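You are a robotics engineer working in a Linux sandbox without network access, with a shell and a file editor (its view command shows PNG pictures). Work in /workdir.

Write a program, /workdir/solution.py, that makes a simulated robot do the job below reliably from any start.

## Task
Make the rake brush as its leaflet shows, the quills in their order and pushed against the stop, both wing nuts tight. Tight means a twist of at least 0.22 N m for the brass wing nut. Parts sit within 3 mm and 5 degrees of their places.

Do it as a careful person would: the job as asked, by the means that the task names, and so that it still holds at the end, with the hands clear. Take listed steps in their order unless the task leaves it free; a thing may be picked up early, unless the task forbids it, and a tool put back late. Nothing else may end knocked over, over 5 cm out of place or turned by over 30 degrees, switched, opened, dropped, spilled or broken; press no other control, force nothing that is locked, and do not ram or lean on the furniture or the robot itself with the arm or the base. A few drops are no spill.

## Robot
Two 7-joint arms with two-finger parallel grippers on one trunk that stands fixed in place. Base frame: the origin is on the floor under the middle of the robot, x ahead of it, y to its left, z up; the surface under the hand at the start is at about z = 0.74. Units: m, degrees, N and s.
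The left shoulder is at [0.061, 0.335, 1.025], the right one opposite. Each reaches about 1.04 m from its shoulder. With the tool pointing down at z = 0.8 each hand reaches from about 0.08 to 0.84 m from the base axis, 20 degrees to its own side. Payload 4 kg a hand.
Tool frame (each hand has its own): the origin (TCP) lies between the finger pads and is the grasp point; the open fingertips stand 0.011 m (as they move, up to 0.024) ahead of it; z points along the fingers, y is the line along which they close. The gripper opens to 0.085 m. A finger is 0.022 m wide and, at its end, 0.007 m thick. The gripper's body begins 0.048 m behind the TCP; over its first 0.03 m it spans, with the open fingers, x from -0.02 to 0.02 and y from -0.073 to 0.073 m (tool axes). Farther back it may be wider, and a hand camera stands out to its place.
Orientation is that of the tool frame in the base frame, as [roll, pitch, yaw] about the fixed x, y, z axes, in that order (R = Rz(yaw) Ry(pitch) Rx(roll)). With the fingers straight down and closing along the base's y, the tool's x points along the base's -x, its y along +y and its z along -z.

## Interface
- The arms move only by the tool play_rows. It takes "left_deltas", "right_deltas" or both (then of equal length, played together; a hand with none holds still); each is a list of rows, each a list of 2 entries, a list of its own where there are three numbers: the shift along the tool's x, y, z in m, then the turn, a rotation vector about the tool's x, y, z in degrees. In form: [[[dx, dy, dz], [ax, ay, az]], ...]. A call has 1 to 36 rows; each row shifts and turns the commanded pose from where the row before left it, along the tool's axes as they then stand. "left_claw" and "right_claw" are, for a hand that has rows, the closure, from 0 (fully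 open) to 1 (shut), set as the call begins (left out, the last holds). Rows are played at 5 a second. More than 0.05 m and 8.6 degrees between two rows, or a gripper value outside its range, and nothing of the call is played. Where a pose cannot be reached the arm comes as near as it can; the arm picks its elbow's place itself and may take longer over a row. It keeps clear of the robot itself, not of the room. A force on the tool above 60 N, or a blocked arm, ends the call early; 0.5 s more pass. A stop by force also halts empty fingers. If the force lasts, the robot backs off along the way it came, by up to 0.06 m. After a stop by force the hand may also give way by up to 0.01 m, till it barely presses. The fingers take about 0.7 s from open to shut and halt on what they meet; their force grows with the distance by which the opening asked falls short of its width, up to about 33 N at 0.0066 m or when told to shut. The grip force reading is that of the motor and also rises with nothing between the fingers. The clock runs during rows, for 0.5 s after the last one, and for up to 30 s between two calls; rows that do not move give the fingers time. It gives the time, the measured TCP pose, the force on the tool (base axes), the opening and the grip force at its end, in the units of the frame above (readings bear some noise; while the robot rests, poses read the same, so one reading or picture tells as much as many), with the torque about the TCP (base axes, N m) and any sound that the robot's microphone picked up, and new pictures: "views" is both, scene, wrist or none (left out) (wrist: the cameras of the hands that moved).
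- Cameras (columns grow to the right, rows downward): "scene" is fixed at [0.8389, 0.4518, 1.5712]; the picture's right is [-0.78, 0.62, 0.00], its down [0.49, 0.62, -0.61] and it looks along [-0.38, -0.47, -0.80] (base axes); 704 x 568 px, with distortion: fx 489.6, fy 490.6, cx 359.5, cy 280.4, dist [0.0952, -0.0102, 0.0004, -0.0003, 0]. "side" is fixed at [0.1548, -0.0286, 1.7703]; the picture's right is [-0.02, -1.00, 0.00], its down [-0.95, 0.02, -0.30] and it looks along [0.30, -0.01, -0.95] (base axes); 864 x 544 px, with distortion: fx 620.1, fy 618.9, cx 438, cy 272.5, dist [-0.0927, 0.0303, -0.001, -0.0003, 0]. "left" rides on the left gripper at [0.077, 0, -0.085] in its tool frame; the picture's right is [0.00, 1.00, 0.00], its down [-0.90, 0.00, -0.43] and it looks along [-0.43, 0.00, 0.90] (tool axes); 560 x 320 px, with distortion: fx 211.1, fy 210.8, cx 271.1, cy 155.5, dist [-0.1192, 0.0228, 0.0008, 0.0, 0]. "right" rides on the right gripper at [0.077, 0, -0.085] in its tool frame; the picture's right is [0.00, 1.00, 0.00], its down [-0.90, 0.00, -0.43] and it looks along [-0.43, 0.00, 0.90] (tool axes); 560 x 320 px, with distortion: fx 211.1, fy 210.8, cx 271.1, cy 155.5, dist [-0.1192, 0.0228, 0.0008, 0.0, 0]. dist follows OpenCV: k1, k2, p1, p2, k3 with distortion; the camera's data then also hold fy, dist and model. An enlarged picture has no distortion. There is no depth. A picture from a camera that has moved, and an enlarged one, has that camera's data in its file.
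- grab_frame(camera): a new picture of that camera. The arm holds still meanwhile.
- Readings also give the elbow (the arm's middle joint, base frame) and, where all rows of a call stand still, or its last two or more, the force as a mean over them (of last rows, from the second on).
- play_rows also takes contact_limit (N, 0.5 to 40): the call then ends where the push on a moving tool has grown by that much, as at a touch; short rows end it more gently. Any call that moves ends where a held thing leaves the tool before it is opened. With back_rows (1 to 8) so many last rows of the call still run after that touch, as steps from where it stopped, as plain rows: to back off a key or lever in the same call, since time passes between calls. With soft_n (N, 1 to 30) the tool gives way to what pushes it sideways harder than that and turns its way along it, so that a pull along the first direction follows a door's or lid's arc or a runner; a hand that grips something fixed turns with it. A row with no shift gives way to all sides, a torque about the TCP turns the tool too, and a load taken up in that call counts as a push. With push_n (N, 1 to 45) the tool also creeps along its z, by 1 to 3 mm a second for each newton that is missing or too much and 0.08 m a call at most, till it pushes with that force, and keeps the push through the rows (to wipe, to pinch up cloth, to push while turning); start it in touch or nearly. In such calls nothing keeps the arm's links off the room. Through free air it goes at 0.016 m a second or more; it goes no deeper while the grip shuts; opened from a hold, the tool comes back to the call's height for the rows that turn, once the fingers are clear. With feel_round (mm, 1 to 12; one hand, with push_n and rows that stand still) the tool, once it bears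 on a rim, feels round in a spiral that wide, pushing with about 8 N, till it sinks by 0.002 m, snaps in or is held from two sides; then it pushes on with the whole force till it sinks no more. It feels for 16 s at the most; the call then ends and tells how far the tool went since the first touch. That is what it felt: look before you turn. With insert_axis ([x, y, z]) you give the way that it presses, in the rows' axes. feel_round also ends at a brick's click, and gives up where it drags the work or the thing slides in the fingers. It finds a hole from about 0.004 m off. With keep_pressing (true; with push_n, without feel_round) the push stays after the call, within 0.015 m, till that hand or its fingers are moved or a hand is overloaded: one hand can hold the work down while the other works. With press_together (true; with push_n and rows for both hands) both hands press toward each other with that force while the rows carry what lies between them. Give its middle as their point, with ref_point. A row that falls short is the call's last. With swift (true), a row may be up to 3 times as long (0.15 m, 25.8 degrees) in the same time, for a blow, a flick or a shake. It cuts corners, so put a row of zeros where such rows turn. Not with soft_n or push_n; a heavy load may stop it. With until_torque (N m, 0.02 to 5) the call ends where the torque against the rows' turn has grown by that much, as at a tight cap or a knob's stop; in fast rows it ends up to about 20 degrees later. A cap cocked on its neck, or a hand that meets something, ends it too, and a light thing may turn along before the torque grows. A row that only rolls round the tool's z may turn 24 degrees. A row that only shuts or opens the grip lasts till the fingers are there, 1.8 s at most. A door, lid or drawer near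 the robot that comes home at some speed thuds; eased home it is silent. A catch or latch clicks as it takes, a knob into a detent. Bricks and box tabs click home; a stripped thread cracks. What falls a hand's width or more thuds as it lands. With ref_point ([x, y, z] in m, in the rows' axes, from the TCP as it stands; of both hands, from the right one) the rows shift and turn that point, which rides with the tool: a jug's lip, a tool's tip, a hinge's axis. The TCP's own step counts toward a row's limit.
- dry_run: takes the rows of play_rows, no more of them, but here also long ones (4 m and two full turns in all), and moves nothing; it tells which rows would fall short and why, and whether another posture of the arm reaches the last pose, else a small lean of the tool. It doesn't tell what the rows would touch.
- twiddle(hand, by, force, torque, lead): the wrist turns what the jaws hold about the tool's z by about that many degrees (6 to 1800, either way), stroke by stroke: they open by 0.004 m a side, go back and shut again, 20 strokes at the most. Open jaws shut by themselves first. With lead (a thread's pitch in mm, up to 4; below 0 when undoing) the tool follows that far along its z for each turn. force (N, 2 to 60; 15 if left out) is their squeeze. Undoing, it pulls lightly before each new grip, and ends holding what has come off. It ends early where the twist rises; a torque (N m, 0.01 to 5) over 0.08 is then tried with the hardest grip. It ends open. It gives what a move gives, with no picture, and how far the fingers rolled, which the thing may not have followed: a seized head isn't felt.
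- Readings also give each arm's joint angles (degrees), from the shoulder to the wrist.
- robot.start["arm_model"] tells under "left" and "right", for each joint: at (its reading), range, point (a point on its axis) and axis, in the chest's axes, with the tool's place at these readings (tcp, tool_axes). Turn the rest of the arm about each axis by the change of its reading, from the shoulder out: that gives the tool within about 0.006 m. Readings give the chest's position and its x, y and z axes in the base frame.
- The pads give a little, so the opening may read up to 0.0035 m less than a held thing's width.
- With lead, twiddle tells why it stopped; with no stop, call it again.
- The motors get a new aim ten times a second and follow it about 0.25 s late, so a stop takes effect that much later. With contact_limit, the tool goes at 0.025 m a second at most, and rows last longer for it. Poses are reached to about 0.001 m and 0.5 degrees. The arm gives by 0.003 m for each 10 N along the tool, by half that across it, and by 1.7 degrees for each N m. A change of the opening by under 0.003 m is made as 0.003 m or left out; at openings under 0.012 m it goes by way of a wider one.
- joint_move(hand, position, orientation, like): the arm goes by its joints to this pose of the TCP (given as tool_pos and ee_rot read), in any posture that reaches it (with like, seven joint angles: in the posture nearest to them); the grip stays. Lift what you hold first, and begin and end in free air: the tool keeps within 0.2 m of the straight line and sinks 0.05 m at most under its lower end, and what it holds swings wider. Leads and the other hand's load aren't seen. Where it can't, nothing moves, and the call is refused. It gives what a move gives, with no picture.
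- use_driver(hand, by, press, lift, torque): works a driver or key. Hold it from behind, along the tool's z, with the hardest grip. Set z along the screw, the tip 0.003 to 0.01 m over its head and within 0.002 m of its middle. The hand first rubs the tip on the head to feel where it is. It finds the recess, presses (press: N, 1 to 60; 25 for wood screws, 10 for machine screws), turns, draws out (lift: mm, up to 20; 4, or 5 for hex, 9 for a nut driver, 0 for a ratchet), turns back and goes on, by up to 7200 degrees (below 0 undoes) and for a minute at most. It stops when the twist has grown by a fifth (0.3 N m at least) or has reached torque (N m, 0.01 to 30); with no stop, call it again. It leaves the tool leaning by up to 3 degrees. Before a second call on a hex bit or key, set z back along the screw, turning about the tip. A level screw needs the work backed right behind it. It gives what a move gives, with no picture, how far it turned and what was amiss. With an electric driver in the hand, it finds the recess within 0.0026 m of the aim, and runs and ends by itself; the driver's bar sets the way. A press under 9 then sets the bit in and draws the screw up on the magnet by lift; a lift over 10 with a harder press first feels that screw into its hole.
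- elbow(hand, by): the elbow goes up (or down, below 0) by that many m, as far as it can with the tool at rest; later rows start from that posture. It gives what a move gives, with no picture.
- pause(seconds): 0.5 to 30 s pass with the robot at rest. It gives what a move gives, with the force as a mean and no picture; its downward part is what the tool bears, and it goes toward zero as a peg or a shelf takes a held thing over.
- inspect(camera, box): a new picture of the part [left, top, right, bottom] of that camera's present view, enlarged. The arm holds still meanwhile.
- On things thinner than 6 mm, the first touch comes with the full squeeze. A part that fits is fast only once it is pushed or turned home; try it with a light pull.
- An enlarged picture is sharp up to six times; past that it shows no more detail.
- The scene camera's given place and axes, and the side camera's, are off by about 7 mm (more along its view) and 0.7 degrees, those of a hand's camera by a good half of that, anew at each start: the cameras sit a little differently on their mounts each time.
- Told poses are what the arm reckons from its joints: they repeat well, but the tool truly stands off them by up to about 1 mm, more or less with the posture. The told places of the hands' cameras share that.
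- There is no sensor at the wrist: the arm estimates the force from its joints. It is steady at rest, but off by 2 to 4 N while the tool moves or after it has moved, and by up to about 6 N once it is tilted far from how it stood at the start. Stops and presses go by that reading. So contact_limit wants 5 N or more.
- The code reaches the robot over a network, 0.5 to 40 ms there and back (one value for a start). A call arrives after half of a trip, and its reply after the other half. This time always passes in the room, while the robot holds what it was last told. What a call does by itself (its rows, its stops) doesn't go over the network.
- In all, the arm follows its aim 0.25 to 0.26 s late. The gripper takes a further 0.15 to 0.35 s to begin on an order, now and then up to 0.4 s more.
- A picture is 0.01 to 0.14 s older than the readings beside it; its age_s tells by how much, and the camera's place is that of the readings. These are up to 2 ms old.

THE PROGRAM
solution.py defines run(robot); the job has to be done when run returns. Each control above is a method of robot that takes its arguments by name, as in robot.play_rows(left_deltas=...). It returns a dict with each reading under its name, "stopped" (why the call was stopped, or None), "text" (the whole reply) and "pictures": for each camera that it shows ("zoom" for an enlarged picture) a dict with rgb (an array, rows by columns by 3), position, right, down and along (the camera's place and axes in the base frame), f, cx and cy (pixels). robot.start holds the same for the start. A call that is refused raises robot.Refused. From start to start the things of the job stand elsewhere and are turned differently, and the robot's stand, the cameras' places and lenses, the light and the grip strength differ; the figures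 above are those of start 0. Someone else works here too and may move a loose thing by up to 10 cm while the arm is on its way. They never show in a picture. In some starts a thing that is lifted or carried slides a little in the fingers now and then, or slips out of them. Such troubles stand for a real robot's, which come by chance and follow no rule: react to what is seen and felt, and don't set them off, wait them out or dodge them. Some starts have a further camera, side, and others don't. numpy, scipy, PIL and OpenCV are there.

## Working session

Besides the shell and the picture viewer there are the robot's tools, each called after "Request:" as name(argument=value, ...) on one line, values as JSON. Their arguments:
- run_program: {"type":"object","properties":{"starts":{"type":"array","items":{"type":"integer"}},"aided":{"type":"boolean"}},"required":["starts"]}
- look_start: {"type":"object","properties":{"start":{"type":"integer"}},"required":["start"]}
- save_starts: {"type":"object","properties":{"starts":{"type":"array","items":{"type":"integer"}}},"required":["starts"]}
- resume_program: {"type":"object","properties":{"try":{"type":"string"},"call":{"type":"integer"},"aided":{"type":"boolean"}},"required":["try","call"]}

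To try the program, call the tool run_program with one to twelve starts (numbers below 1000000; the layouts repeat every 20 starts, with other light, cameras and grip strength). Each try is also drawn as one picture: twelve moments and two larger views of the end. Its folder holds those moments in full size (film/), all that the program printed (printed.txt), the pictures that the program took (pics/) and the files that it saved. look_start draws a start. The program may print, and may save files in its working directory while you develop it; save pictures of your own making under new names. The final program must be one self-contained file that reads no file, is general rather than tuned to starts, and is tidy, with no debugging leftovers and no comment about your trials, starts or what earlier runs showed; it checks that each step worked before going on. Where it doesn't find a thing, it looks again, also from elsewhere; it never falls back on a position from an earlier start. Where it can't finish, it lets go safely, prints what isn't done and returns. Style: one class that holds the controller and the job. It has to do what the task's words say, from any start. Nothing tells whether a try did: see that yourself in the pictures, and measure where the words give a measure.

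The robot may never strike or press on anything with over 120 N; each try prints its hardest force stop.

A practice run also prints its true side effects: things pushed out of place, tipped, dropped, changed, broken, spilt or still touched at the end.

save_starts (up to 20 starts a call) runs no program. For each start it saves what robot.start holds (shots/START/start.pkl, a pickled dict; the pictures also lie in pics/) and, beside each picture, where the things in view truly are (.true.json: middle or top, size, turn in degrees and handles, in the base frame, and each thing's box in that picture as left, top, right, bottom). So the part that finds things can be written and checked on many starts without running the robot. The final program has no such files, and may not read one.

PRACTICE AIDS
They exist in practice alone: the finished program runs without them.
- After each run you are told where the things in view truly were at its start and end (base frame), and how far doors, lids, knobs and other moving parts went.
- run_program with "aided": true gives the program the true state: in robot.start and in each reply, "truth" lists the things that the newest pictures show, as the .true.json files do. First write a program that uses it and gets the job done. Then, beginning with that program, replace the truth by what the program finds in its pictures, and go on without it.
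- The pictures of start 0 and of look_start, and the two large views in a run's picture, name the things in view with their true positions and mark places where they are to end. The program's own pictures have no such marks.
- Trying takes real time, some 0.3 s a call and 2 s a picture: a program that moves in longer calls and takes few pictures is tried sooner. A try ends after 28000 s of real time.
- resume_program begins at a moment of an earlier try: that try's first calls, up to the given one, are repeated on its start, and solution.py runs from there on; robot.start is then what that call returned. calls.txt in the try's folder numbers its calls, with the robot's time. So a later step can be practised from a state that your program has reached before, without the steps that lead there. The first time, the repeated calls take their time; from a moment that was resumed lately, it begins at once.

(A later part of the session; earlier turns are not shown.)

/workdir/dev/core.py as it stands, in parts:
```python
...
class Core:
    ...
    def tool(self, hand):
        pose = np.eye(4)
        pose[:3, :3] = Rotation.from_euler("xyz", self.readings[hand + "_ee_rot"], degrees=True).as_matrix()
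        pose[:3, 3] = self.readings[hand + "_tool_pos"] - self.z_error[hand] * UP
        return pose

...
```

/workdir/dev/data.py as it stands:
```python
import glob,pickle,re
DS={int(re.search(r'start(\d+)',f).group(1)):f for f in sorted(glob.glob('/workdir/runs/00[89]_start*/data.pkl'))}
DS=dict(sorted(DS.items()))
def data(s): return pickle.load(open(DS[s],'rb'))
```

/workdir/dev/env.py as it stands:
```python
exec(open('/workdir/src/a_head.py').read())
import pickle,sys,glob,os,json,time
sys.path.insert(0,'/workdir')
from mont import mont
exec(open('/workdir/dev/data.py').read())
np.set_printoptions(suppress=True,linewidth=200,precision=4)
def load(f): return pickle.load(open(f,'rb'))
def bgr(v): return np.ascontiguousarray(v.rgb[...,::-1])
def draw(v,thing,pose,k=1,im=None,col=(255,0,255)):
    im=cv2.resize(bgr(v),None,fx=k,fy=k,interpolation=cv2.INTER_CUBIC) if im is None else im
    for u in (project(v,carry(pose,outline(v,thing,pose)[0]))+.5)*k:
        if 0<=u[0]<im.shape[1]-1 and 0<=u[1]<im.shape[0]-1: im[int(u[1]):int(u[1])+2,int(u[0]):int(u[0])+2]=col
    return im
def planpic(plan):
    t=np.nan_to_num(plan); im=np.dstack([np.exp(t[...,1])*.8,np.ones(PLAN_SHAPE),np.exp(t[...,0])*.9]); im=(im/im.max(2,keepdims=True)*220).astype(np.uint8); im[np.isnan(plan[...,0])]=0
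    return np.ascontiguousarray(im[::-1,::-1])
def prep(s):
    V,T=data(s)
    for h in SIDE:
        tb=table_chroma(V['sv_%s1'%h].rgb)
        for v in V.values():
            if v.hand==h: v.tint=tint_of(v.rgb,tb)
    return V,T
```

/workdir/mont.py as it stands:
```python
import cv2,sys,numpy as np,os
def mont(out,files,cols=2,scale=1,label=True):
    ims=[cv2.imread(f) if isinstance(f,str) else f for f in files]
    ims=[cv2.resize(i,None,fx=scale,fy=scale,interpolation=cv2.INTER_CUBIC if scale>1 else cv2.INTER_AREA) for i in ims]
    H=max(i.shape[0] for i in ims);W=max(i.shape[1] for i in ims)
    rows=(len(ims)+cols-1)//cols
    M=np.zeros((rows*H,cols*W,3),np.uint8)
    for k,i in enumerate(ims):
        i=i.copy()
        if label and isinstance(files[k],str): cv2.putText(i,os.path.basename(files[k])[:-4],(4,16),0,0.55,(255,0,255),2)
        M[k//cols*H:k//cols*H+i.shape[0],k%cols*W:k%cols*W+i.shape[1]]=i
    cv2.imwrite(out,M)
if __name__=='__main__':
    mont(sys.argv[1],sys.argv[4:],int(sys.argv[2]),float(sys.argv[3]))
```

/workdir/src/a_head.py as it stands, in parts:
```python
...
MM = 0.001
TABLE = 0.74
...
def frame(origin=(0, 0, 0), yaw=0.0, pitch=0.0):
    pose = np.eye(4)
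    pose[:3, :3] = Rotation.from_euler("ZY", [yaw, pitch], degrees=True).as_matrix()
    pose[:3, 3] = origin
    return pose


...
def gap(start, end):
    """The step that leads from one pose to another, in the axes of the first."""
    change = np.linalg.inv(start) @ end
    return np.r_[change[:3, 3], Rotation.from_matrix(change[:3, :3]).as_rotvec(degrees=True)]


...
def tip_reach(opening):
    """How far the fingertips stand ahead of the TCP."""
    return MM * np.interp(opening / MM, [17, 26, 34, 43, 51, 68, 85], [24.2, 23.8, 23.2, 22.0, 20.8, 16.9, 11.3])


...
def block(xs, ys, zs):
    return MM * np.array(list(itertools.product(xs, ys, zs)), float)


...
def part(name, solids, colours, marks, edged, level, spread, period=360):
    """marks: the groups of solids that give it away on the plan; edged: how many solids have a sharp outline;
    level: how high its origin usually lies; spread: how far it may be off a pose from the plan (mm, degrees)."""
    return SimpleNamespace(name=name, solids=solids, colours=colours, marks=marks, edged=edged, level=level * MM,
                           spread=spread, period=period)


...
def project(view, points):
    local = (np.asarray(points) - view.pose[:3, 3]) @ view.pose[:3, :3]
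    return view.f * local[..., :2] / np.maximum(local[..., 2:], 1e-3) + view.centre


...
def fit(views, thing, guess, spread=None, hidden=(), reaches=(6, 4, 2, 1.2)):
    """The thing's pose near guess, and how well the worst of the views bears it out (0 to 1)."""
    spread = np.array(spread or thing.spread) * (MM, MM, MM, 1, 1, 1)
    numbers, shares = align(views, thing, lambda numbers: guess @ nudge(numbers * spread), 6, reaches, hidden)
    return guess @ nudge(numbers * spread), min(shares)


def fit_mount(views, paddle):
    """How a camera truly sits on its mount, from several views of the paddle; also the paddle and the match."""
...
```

View /workdir/v/a.png

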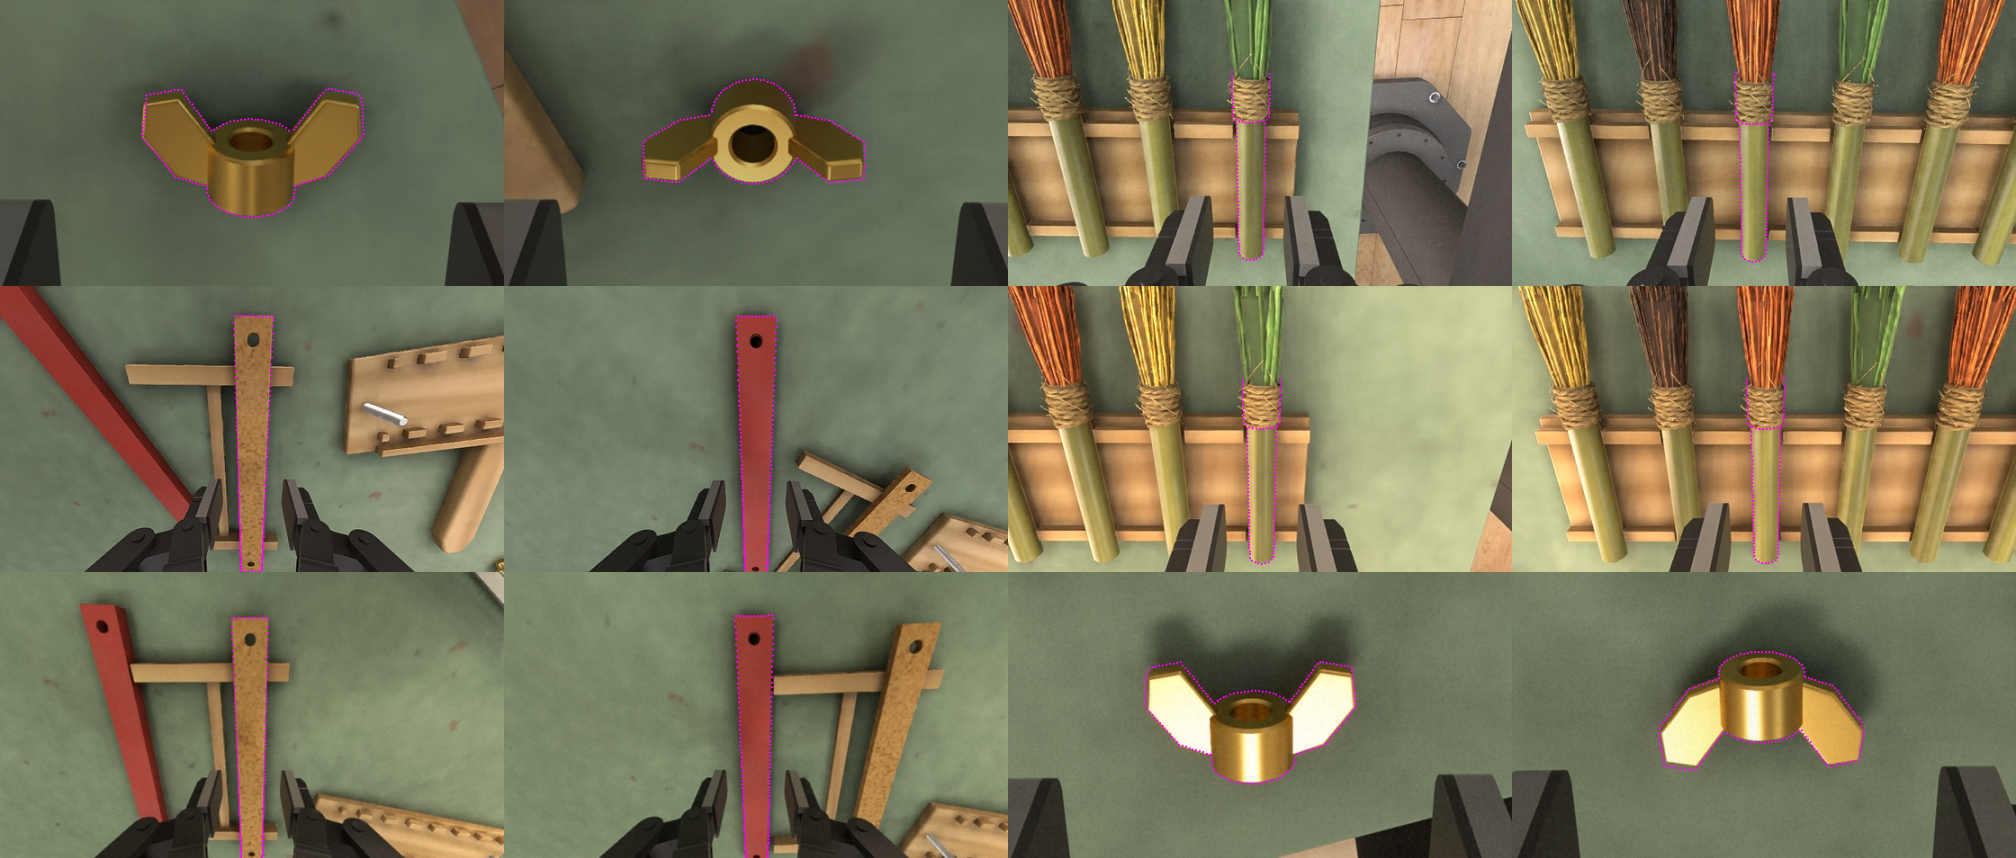

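```bash
cd /workdir && cat > dev/t7.py <<'EOF'
exec(open('/workdir/dev/env.py').read())
GREY=(-0.1,0.3,0.1,9)
def pads(op):
    half,tip=op/2/MM,tip_reach(op)/MM
    S=[block((-11,11),(s*half,s*(half+6.5)),(tip-37,tip)) for s in(-1,1)]
    S+=[block((-12,12),(s*(half+5),s*(half+20)),(tip-60,tip-5)) for s in(-1,1)]+[block((-14,14),(-60,60),(tip-60,tip-25))]
    return part('pads',S,[GREY]*5,[],2,0,(4,4,4,0,0,2))
import builtins
o=[];D=[]
uh=unhidden
for s in DS:
    V,T=prep(s); t=T['rake brush paddle'][0]; P0=frame([*t['centre'][:2],TABLE],t['yaw'])@frame((0,0.0645,0)); r=[]
    for h,ks in (('left',('barpre','nutpre0','nutpre1')),('right',('quillpre0','quillpre4'))):
        unhidden=uh
        e,p,sh=fit_mount([V[f'cal_{h}{i}'] for i in range(3)],P0)
        unhidden=lambda v,hidden=():np.ones(v.tint.shape[:2],np.float32)
        for k in ks:
            v=V[k]; v.pose=v.told@e; th=pads(v.opening); q,s1=fit([v],th,v.tool,(4,4,0,0,0,2)); d=gap(v.tool,q); r.append(f'|{v.opening*1e3:.1f} {s1:.2f} {(d[:2]*1e3).round(1)} {d[5]:.2f}'); D.append(d)
            if s in(2,12) and k!='nutpre1' and k!='quillpre0':
                im=draw(v,th,q,2); c=project(v,v.tool[:3,3]+v.tool[:3,2]*.015)*2; o.append(im[-330:])
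    print(s,*r)
D=np.array(D); print(D.mean(0)*[1e3,1e3,1e3,1,1,1],D.std(0)*[1e3,1e3,1e3,1,1,1])
mont('/workdir/v/a.png',o,2,0.9)
EOF
python3 dev/t7.py
```

```text
1 |40.3 0.20 [-1.9  0.4] -0.20 |50.5 0.62 [-2.8  0.4] -1.54 |50.5 0.35 [ 1.4 -1.7] 3.16 |26.4 0.32 [-2.7 -1.4] 0.01 |26.4 0.32 [-2.6 -1.9] 0.50
2 |40.4 0.13 [-3.6 -1.8] -0.36 |50.4 0.24 [-1.7 -3.8] 1.31 |50.4 0.26 [-3.6 -3.9] 0.85 |25.6 0.31 [-2.9 -1.6] -0.28 |25.6 0.28 [-2.6  0.6] -0.15
3 |39.9 0.20 [-1.4  1. ] 0.36 |50.4 0.21 [-2.   3.4] 0.09 |50.4 0.20 [-2.8 -3.8] 1.83 |26.0 0.29 [-1.4  3.3] -0.25 |26.0 0.24 [-1.6 -0.4] 0.31
4 |40.4 0.23 [-2.2  0.4] -0.22 |50.4 0.34 [-2.7 -1.5] 0.11 |50.4 0.24 [-4.5  4.4] -0.59 |25.6 0.27 [-3.8 -2.4] -0.09 |25.6 0.32 [-3.8 -2.2] 0.36
5 |40.0 0.27 [-0.8 -0.9] -0.03 |50.0 0.21 [-1.2  2.7] -0.21 |50.0 0.33 [-4.2 -4.1] 5.89 |25.5 0.32 [-2.6 -2.1] 0.17 |25.5 0.24 [-2.6  0.7] 0.16
6 |40.3 0.13 [-3.5 -1.1] 0.01 |49.9 0.39 [-3.2  3.4] -1.41 |49.9 0.90 [-11.1   6.6] -14.80 |25.7 0.44 [-1.9  2.7] 0.20 |25.7 0.40 [-2.5  1.8] 0.48
7 |40.5 0.13 [-1.9 -1.5] -0.55 |50.0 0.25 [3.2 4.6] -4.86 |50.0 0.18 [-2.1 -2.4] 0.63 |26.0 0.36 [ 0.1 -0.2] 0.04 |26.0 0.39 [-0.4 -0.9] 0.05
8 |40.0 0.20 [-1.4  1.1] -0.04 |50.5 0.31 [-1.4  3.4] 0.05 |50.5 0.23 [-2.   1.8] 0.16 |25.5 0.40 [-3.3  1.3] -0.31 |25.5 0.37 [-3.6  1.1] 0.32
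9 |39.9 0.03 [-0. -0.] 0.00 |50.1 0.30 [-2.  -1.4] -0.00 |50.1 0.35 [-3.7  5. ] -1.18 |26.4 0.45 [-3.8  1.6] -0.24 |26.4 0.41 [-3.7  1.8] -0.36
10 |39.5 0.07 [-2.   1.9] 0.17 |50.4 0.23 [-3.8  2.9] -0.16 |50.4 0.25 [-4.9  3.9] -3.12 |25.5 0.28 [-3.5 -2.3] -0.50 |25.5 0.33 [-3.3 -3.1] 0.40
11 |40.0 0.20 [-1.8  0.6] -0.03 |50.0 0.33 [-0.8  2.7] -0.42 |50.0 0.36 [-1.1  2.4] -0.30 |26.5 0.32 [-0.4 -0.2] -0.11 |26.5 0.32 [-0.7  0.1] 0.14
12 |39.6 0.30 [-1.4 -0.2] 0.01 |50.0 0.39 [-3.6 -0.3] -0.23 |50.0 0.27 [-2.5 -2.3] -0.33 |26.4 0.27 [-2.  -2.4] -0.34 |26.4 0.33 [-2.2 -1.9] 0.36
15 |40.5 0.07 [-0.  -4.5] -0.05 |50.0 0.26 [-4.7 -1.8] 1.12 |50.0 0.43 [-4.4 -2.8] 0.59 |26.0 0.36 [-3.  -1.1] -0.53 |26.0 0.33 [-3.3 -2.5] -0.00
17 |39.6 0.17 [-0.8 -0.2] 0.08 |50.4 0.30 [-2.7  2.4] -0.19 |50.4 0.19 [-2.3  2.3] 0.32 |25.6 0.31 [-1.2  1.4] 0.46 |25.6 0.30 [-1.5 -1.2] 0.74
19 |40.3 0.20 [-0.9  0.4] 0.03 |49.9 0.38 [-1.6  3.5] -1.93 |49.9 0.33 [-1.2  0.9] -0.36 |25.7 0.31 [-1.3  2.6] -0.13 |25.7 0.28 [-1.9  0.6] 0.06
[-2.3139  0.1864  0.     -0.      0.     -0.1983] [1.7291 2.4078 0.     0.     0.     2.0535]
```

View /workdir/v/a.png

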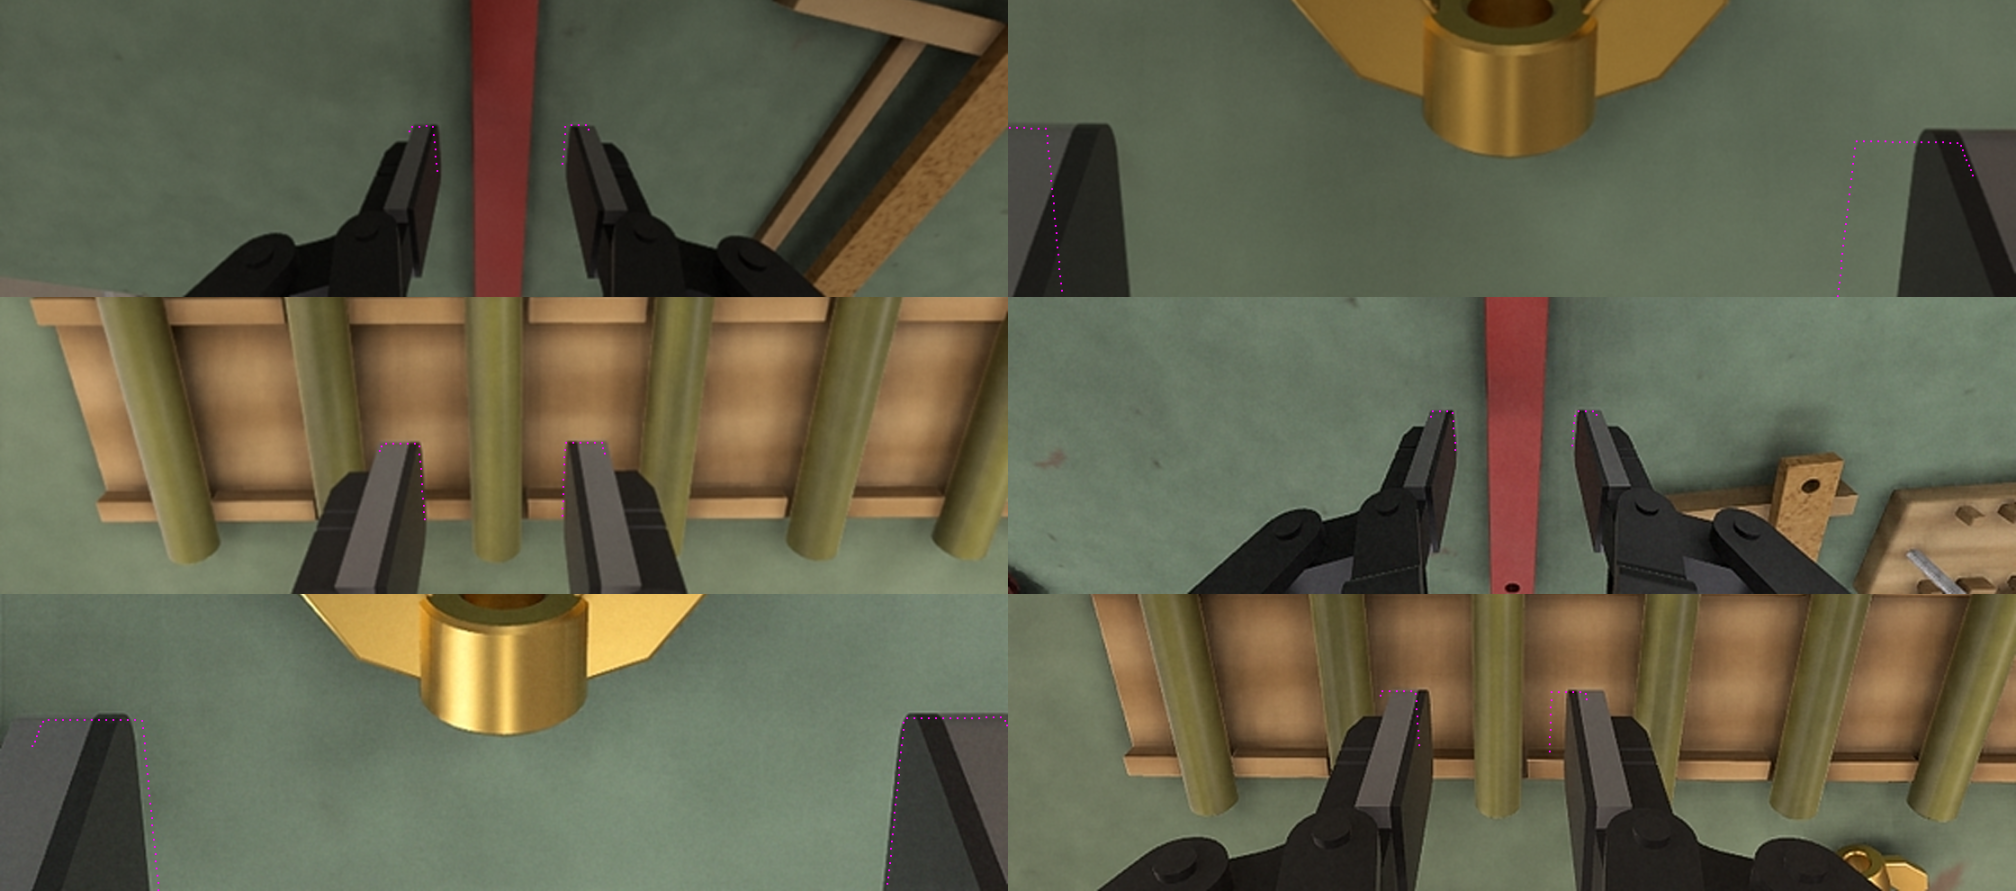

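```bash
cd /workdir && cat src/a_head.py
```

```text
"""Makes the rake brush: seven quills, the cork strip, the red clamp bar and two wing nuts.

Things are found with the hand cameras, first roughly on a plan of the table top, then exactly by
fitting their outlines to close pictures. Every step is looked at afterwards and redone if need be.
Poses are 4 x 4 matrices in the base frame, in metres and degrees; shapes are given in millimetres.
"""
import itertools
from types import SimpleNamespace

import cv2
import numpy as np
from scipy.spatial.transform import Rotation

MM = 0.001
TABLE = 0.74
UP = np.array([0.0, 0.0, 1.0])
SIDE = {"left": 1, "right": -1}
OTHER = {"left": "right", "right": "left"}
JAW = 0.085
STILL = [[0, 0, 0], [0, 0, 0]]

PLAN_CELL = 2 * MM
PLAN_CORNER = np.array([0.16, -0.56])
PLAN_SHAPE = (370, 560)


# Poses

def wrap(angle, period=360.0):
    return (angle + period / 2) % period - period / 2


def frame(origin=(0, 0, 0), yaw=0.0, pitch=0.0):
    pose = np.eye(4)
    pose[:3, :3] = Rotation.from_euler("ZY", [yaw, pitch], degrees=True).as_matrix()
    pose[:3, 3] = origin
    return pose


def nudge(step):
    """The pose of a shift followed by a rotation vector, six numbers in all."""
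    pose = np.eye(4)
    pose[:3, :3] = Rotation.from_rotvec(step[3:6], degrees=True).as_matrix()
    pose[:3, 3] = step[:3]
    return pose


def gap(start, end):
    """The step that leads from one pose to another, in the axes of the first."""
    change = np.linalg.inv(start) @ end
    return np.r_[change[:3, 3], Rotation.from_matrix(change[:3, :3]).as_rotvec(degrees=True)]


def carry(pose, points):
    return np.asarray(points, float) @ pose[:3, :3].T + pose[:3, 3]


def raised(pose, height):
    return frame(height * UP) @ pose


def yaw_of(pose):
    return np.degrees(np.arctan2(-pose[0, 1], pose[1, 1]))


def lean_of(pose):
    return np.degrees(np.arcsin(pose[2, 0]))


def hand_pose(tcp, yaw, lean=0.0):
    """Fingers down. At yaw 0 the camera is on the robot's side; a lean above 0 lifts the camera."""
    return frame(tcp, yaw, lean) @ np.diag([-1.0, 1.0, -1.0, 1.0])


def tip_reach(opening):
    """How far the fingertips stand ahead of the TCP."""
    return MM * np.interp(opening / MM, [17, 26, 34, 43, 51, 68, 85], [24.2, 23.8, 23.2, 22.0, 20.8, 16.9, 11.3])


def pinch(tips, yaw, opening, lean=0.0):
    """The hand's pose that has the middle between the fingertips at tips."""
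    return hand_pose(tips, yaw, lean) @ frame(-tip_reach(opening) * UP)


def arm_vector(hand, tool):
    """From the shoulder to the wrist."""
    return tool[:3, 3] - 0.309 * tool[:3, 2] - (0.061, 0.335 * SIDE[hand], 1.025)


def easy_yaw(hand, yaw):
    """Of yaw and its opposite, the one nearer to the middle of the wrist's range."""
    return wrap(yaw - 155 * SIDE[hand], 180) + 155 * SIDE[hand]


# Parts: each is a list of convex solids with their colours

def block(xs, ys, zs):
    return MM * np.array(list(itertools.product(xs, ys, zs)), float)


def rod(axis, *rings, at=(0, 0)):
    """A round solid along an axis, from (place, radius) pairs."""
    angles = np.linspace(0, 2 * np.pi, 24, endpoint=False)
    circle = np.c_[np.cos(angles), np.sin(angles)]
    return MM * np.vstack([np.insert(at + radius * circle, axis, place, axis=1) for place, radius in rings])


def finger_solids(opening):
    half, tip = opening / 2 / MM, tip_reach(opening) / MM
    solids = [block((-22, 22), (-45, 45), (-80, -46))]
    for side in (-1, 1):
        solids.append(block((-12, 12), (side * (half - 0.7), side * (half + 14)), (tip - 40, tip + 1)))
        solids.append(np.vstack([block((-16, 16), (side * (half - 1), side * (half + 27)), (tip - 55, tip - 37)),
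                                 block((-21, 21), (side * 5, side * 72), (-70,))]))
    return solids


def part(name, solids, colours, marks, edged, level, spread, period=360):
    """marks: the groups of solids that give it away on the plan; edged: how many solids have a sharp outline;
    level: how high its origin usually lies; spread: how far it may be off a pose from the plan (mm, degrees)."""
    return SimpleNamespace(name=name, solids=solids, colours=colours, marks=marks, edged=edged, level=level * MM,
                           spread=spread, period=period)


# Ranges of log(red / green) and log(blue / green), taken relative to the table top.
TABLE_TINT = (-0.08, 0.24, -0.1, 0.07)
WOOD_TINT = (0.17, 9, -9, 9)
CORK_TINT = (0.28, 0.56, -0.52, -0.255)
RED_TINT = (0.53, 9, -0.12, 9)
CANE_TINT = (0.05, 0.235, -9, -0.02)
TWINE_TINT = (0.225, 0.42, -0.4, -0.08)
BRASS_TINT = (0.1, 0.6, -9, -0.26)
TUFT_TINTS = {"pine": (0.5, 9, -9, -0.14), "flax": (0.19, 0.46, -9, -0.3), "iris": (-9, 0.04, -9, -0.11),
              "coconut": (0.2, 0.55, -0.16, 0.14)}

# The paddle's origin is on the table between the studs; x runs along the head and y towards the tufts.
STUDS = (-100, 100)
STUD_TOP = 48
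HANDLE = MM * np.array([(side * x, y, z) for side in (-1, 1) for z in (1, 12)
                        for x, y in ((11.5, -37), (15.3, -141), (9.6, -158), (4, -162))])
HEAD = np.vstack([block((-112, 112), (-37, 33), (0.6, 11.4)), block((-111.4, 111.4), (-36.4, 32.4), (0, 12))])
TRIM = [block((-90, 90), (24, 30), (12, 18))] + [rod(2, (12, 3), (STUD_TOP, 3), at=(x, 0)) for x in STUDS]
PADDLE = part("paddle", [HEAD, HANDLE, block((-90, 90), (-37, -31), (12, 21))] + TRIM, [WOOD_TINT] * 6,
              [[0], [1]], 3, 0, (5, 5, 0, 0, 0, 3))

# A quill's origin is the middle of its butt; x runs towards the tuft.
QUILL_SOLIDS = [rod(0, (0, 5), (1, 6), (72, 6)), rod(0, (72, 7.3), (90, 7.3)), rod(0, (91, 7), (124, 9))]
QUILLS = {kind: part(kind + " quill", QUILL_SOLIDS, [CANE_TINT, TWINE_TINT, tint], [[0], [2]], 2, 12, (5, 5, 6, 0, 3, 4))
          for kind, tint in TUFT_TINTS.items()}
ORDER = ("pine", "flax", "iris", "coconut", "iris", "flax", "pine")
SLOTS = [frame(MM * np.array([x, -31, 18]), 90) for x in range(-78, 79, 26)]

# A strip's origin is the middle of its underside.
CORK = part("cork strip", [block((-112, 112), (-11, 11), (0, 6))], [CORK_TINT], [[0]], 1, 12, (5, 5, 10, 0, 4, 3), 180)
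BAR = part("red clamp bar", [block((-112, 112), (-11, 11), (0, 12))], [RED_TINT], [[0]], 1, 4, (5, 5, 10, 0, 4, 3), 180)

# A nut's origin is the middle of its base, with the wings along y. Its bore runs along z, or along x when it lies.
WING = ((6, 2), (12, 4.2), (17, 11.2), (16.4, 17), (11.2, 18), (6, 10))
NUT_SOLIDS = [rod(2, (0, 6.6), (0.4, 7), (9.6, 7), (10, 6.6))] + [
    MM * np.array([(x, side * y, z) for x in (-1.5, 1.5) for y, z in WING]) for side in (-1, 1)]
NUT = part("wing nut", NUT_SOLIDS, [BRASS_TINT] * 3, [[0, 1, 2]], 3, 0, (4, 4, 0, 0, 0, 10), 180)
LYING_NUT = part("wing nut", [solid[:, ::-1] for solid in NUT_SOLIDS], [BRASS_TINT] * 3, [[0, 1, 2]], 3, 7,
                 (4, 4, 0, 5, 0, 10))


# Pictures

def camera_pose(picture):
    pose = np.eye(4)
    axes = np.stack([picture["right"], picture["down"], picture["along"]], 1)
    pose[:3, :3] = Rotation.from_matrix(axes).as_matrix()
    pose[:3, 3] = picture["position"]
    return pose


def project(view, points):
    local = (np.asarray(points) - view.pose[:3, 3]) @ view.pose[:3, :3]
    return view.f * local[..., :2] / np.maximum(local[..., 2:], 1e-3) + view.centre


def sample(image, pixels):
    pixels = pixels.astype(np.float32)
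    return cv2.remap(image, pixels[..., 0], pixels[..., 1], cv2.INTER_LINEAR)


def fill(shape, outlines, grow=0):
    """A mask of the convex hulls of some sets of pixels, grown by so many pixels."""
    mask = np.zeros(shape[:2], np.uint8)
    for pixels in outlines:
        cv2.fillConvexPoly(mask, cv2.convexHull(np.round(16 * pixels.clip(-1e4, 1e4)).astype(np.int32)), 1, shift=4)
    return cv2.dilate(mask, cv2.getStructuringElement(cv2.MORPH_ELLIPSE, (2 * grow + 1, 2 * grow + 1))) > 0


def chroma(rgb):
    light = np.log(cv2.GaussianBlur(rgb.astype(np.float32), (0, 0), 0.6) + 4)
    return light[..., ::2] - light[..., 1:2]


def table_chroma(rgb):
    values = chroma(rgb).reshape(-1, 2)
    rough = np.median(values[values.sum(1) < np.percentile(values.sum(1), 35)], axis=0)
    return np.median(values[np.linalg.norm(values - rough, axis=1) < 0.08], axis=0)


def tint_of(rgb, table):
    """Each pixel's hue relative to the table. Wood and brass that glare are given their hue back."""
    tint = chroma(rgb) - table
    tint[..., 0] = np.where(rgb[..., 0] >= 250, np.maximum(tint[..., 0], 0.32), tint[..., 0])
    tint[..., 1] = np.where(rgb[..., 1] >= 246, np.minimum(tint[..., 1], -0.4), tint[..., 1])
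    return tint


def likeness(tint, colour):
    """1 well inside a colour's range, 0 well outside."""
    red, blue = tint[..., 0], tint[..., 1]
    depth = np.minimum.reduce([red - colour[0], colour[1] - red, blue - colour[2], colour[3] - blue])
    return np.clip(0.5 + depth / 0.08, 0, 1)


def unhidden(view, hidden=()):
    """1 where neither the fingers nor the hidden solids are in the picture."""
    solids = [carry(view.tool, solid) for solid in finger_solids(view.opening)] + list(hidden)
    return 1 - fill(view.tint.shape, [project(view, solid) for solid in solids], 1).astype(np.float32)


def outline(view, thing, pose):
    """Points along the thing's outline, in its own frame, with their outward normals in the picture and their solids."""
    hulls, points, normals, owners = [], [], [], []
    for i, solid in enumerate(thing.solids):
        pixels = project(view, carry(pose, solid))
        order = cv2.convexHull(pixels.astype(np.float32), returnPoints=False).ravel()
        sides = np.roll(pixels[order], -1, 0) - pixels[order]
        lengths = np.maximum(np.linalg.norm(sides, axis=1), 1e-9)
        outward = sides[:, ::-1] * (1, -1) / lengths[:, None]
        hulls.append((pixels[order], outward))
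        if i < thing.edged:
            run = np.r_[0, np.cumsum(lengths)]
            at = np.arange(2, run[-1], max(4, run[-1] / 600))
            k = np.searchsorted(run, at) - 1
            share = ((at - run[k]) / lengths[k])[:, None]
            points.append(solid[order[k]] * (1 - share) + solid[np.roll(order, -1)[k]] * share)
            normals.append(outward[k])
            owners.append(np.full(len(k), i))
    points, normals, owners = np.vstack(points), np.vstack(normals), np.concatenate(owners)
    beside = project(view, carry(pose, points)) + 2 * normals
    keep = np.ones(len(points), bool)
    for i, (corners, outward) in enumerate(hulls):
        covers = np.array([j < i or (j > i and thing.colours[j] == thing.colours[i]) for j in range(thing.edged)])
        keep &= ~covers[owners] | (((beside[:, None] - corners) * outward).sum(2).max(1) > 0.5)
    return points[keep], normals[keep], owners[keep]


def find_edges(view, thing, pose, reach, clear):
    """Where the picture shows the thing's outline, within reach (mm) of where pose puts it."""
    points, normals, owners = outline(view, thing, pose)
    pixels = project(view, carry(pose, points))
    if not len(points):
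        return SimpleNamespace(points=points, normals=normals, pixels=pixels, shown=0, scale=1.0)
    scale = MM * view.f / np.linalg.norm(carry(pose, points.mean(0)) - view.pose[:3, 3])
    span = max(int(reach * scale), 2)
    offsets = np.arange(-span - 3, span + 4)
    lines = pixels[:, None] + offsets[:, None] * normals[:, None]
    usable = cv2.erode(sample(clear, lines), np.ones((1, 7), np.uint8)) > 0.99
    tints = sample(view.tint, lines)
    inside = likeness(tints, np.array(thing.colours, np.float32)[owners].T[..., None])
    drop = cv2.filter2D(inside, -1, np.array([[1, 2, 2, 0, -2, -2, -1]]) / 5) * usable
    best = 3 + (drop * (1 - 0.3 * (offsets / span) ** 2))[:, 3:-3].argmax(1)
    each = np.arange(len(points))
    found = usable[:, span + 3] & (drop[each, best] > 0.3)
    across = tints[each[:, None], best[:, None] + np.arange(-3, 4)]
    contrast = across[:, :1] - across[:, -1:]
    filled = ((across - across[:, -1:]) * contrast).sum(2) / ((contrast ** 2).sum(2) + 1e-9)
    edge = pixels + (offsets[best] - 3.5 + filled.clip(0, 1).sum(1))[:, None] * normals
    return SimpleNamespace(points=points[found], normals=normals[found], pixels=edge[found],
                           shown=usable[:, span + 3].sum(), scale=scale)


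def align(views, thing, place, count, reaches, hidden=()):
    """Finds the count numbers, each of the order of 1, for which place(numbers) puts the thing's outline on its
    edges in the views. Returns them and, for each view, the share of the outline that is matched."""
    def errors(numbers):
        pose = place(numbers)
        return [((project(view, carry(pose, e.points)) - e.pixels) * e.normals).sum(1) for view, e in zip(views, edges)]

    numbers = np.zeros(count)
    clear = [unhidden(view, hidden) for view in views]
    for reach in reaches:
        pose = place(numbers)
        edges = [find_edges(view, thing, pose, reach, mask) for view, mask in zip(views, clear)]
        slack = np.concatenate([np.full(len(e.points), max(0.7, reach * e.scale / 3)) for e in edges])
        for _ in range(4):
            now = np.concatenate(errors(numbers))
            slopes = np.stack([np.concatenate(errors(numbers + step)) - now for step in 1e-3 * np.eye(count)]) / 1e-3
            weighted = slopes * 0.25 / (1 + (now / slack) ** 2)
            numbers = numbers - np.linalg.solve(weighted @ slopes.T + np.eye(count), weighted @ now + numbers)
    return numbers, [(np.abs(error) < max(1.5, 0.6 * e.scale)).sum() / max(e.shown, 30)
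                     for error, e in zip(errors(numbers), edges)]


def fit(views, thing, guess, spread=None, hidden=(), reaches=(6, 4, 2, 1.2)):
    """The thing's pose near guess, and how well the worst of the views bears it out (0 to 1)."""
    spread = np.array(spread or thing.spread) * (MM, MM, MM, 1, 1, 1)
    numbers, shares = align(views, thing, lambda numbers: guess @ nudge(numbers * spread), 6, reaches, hidden)
    return guess @ nudge(numbers * spread), min(shares)


def fit_mount(views, paddle):
    """How a camera truly sits on its mount, from several views of the paddle; also the paddle and the match."""
    def place(numbers):
        for view in views:
            view.pose = view.told @ nudge(numbers[:6] * spread[:6])
        return paddle @ frame((*(numbers * spread)[6:8], 0), numbers[8] * spread[8])

    spread = np.array([5 * MM, 5 * MM, 5 * MM, 0.6, 0.6, 0.6, 10 * MM, 10 * MM, 5])
    numbers, shares = align(views, PADDLE, place, 9, (12, 8, 4, 2, 1.2, 1.2))
    return nudge(numbers[:6] * spread[:6]), place(numbers), min(shares)


# The plan: the table top's tint as seen from straight above, NaN where it has not been seen

def cells(points):
    """Column and row on the plan."""
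    return ((np.asarray(points)[..., :2] - PLAN_CORNER) / PLAN_CELL)[..., ::-1]


def draw_plan(plan, views):
    """Enters some views on the plan, taking each cell from the one that looks down on it most steeply."""
    ground = PLAN_CORNER + PLAN_CELL * np.moveaxis(np.indices(PLAN_SHAPE), 0, -1)
    points = np.dstack([ground, np.full(PLAN_SHAPE, TABLE + 13 * MM)])
    best = np.full(PLAN_SHAPE, 0.65)
    for view in views:
        pixels = project(view, points)
        rays = view.pose[:3, 3] - points
        steepness = rays[..., 2] / np.linalg.norm(rays, axis=2) * (sample(unhidden(view), pixels) > 0.99)
        plan[steepness > best] = sample(view.tint, pixels)[steepness > best]
        best = np.maximum(best, steepness)


def match(plan, thing):
    """The places on the plan that look like the thing, as (score, pose), the best first."""
    layers = [np.nan_to_num(2 * likeness(plan, thing.colours[mark[0]]) - 1) for mark in thing.marks]
    radius = int(np.linalg.norm(np.vstack(thing.solids)[:, :2], axis=1).max() / PLAN_CELL) + 6
    size = (2 * radius + 1,) * 2
    best, heading = np.zeros(PLAN_SHAPE, np.float32), np.zeros(PLAN_SHAPE)
    for yaw in range(0, thing.period, 4 if radius > 30 else 10):
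        shapes = [carry(frame(yaw=yaw), solid)[:, 1::-1] / PLAN_CELL + radius for solid in thing.solids]
        score = 1.0
        for mark, layer in zip(thing.marks, layers):
            inside = fill(size, [shapes[i] for i in mark])
            around = fill(size, [shapes[i] for i in mark], 4) & ~fill(size, shapes, 1)
            kernel = (inside / inside.sum() - around / around.sum()) / 2
            score = np.minimum(score, cv2.filter2D(layer, -1, kernel, borderType=cv2.BORDER_CONSTANT))
        heading[score > best] = yaw
        best = np.maximum(best, score)
    peaks = np.argwhere((best > 0.3) & (best == cv2.dilate(best, np.ones((15, 15), np.uint8))))
    found = [(best[i, j], frame((*(PLAN_CORNER + PLAN_CELL * np.array([i, j])), TABLE + thing.level), heading[i, j]))
             for i, j in peaks]
    return sorted(found, key=lambda item: -item[0])


def free_room(plan, ignored=()):
    """For each cell of the plan, the distance to the nearest thing on the table or to its edge."""
    bare = np.nan_to_num(likeness(plan, TABLE_TINT)) > 0.5
    bare |= fill(PLAN_SHAPE, [cells(solid) for solid in ignored], 2)
    return PLAN_CELL * cv2.distanceTransform(cv2.medianBlur(bare.astype(np.uint8), 3), cv2.DIST_L2, 3)
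```

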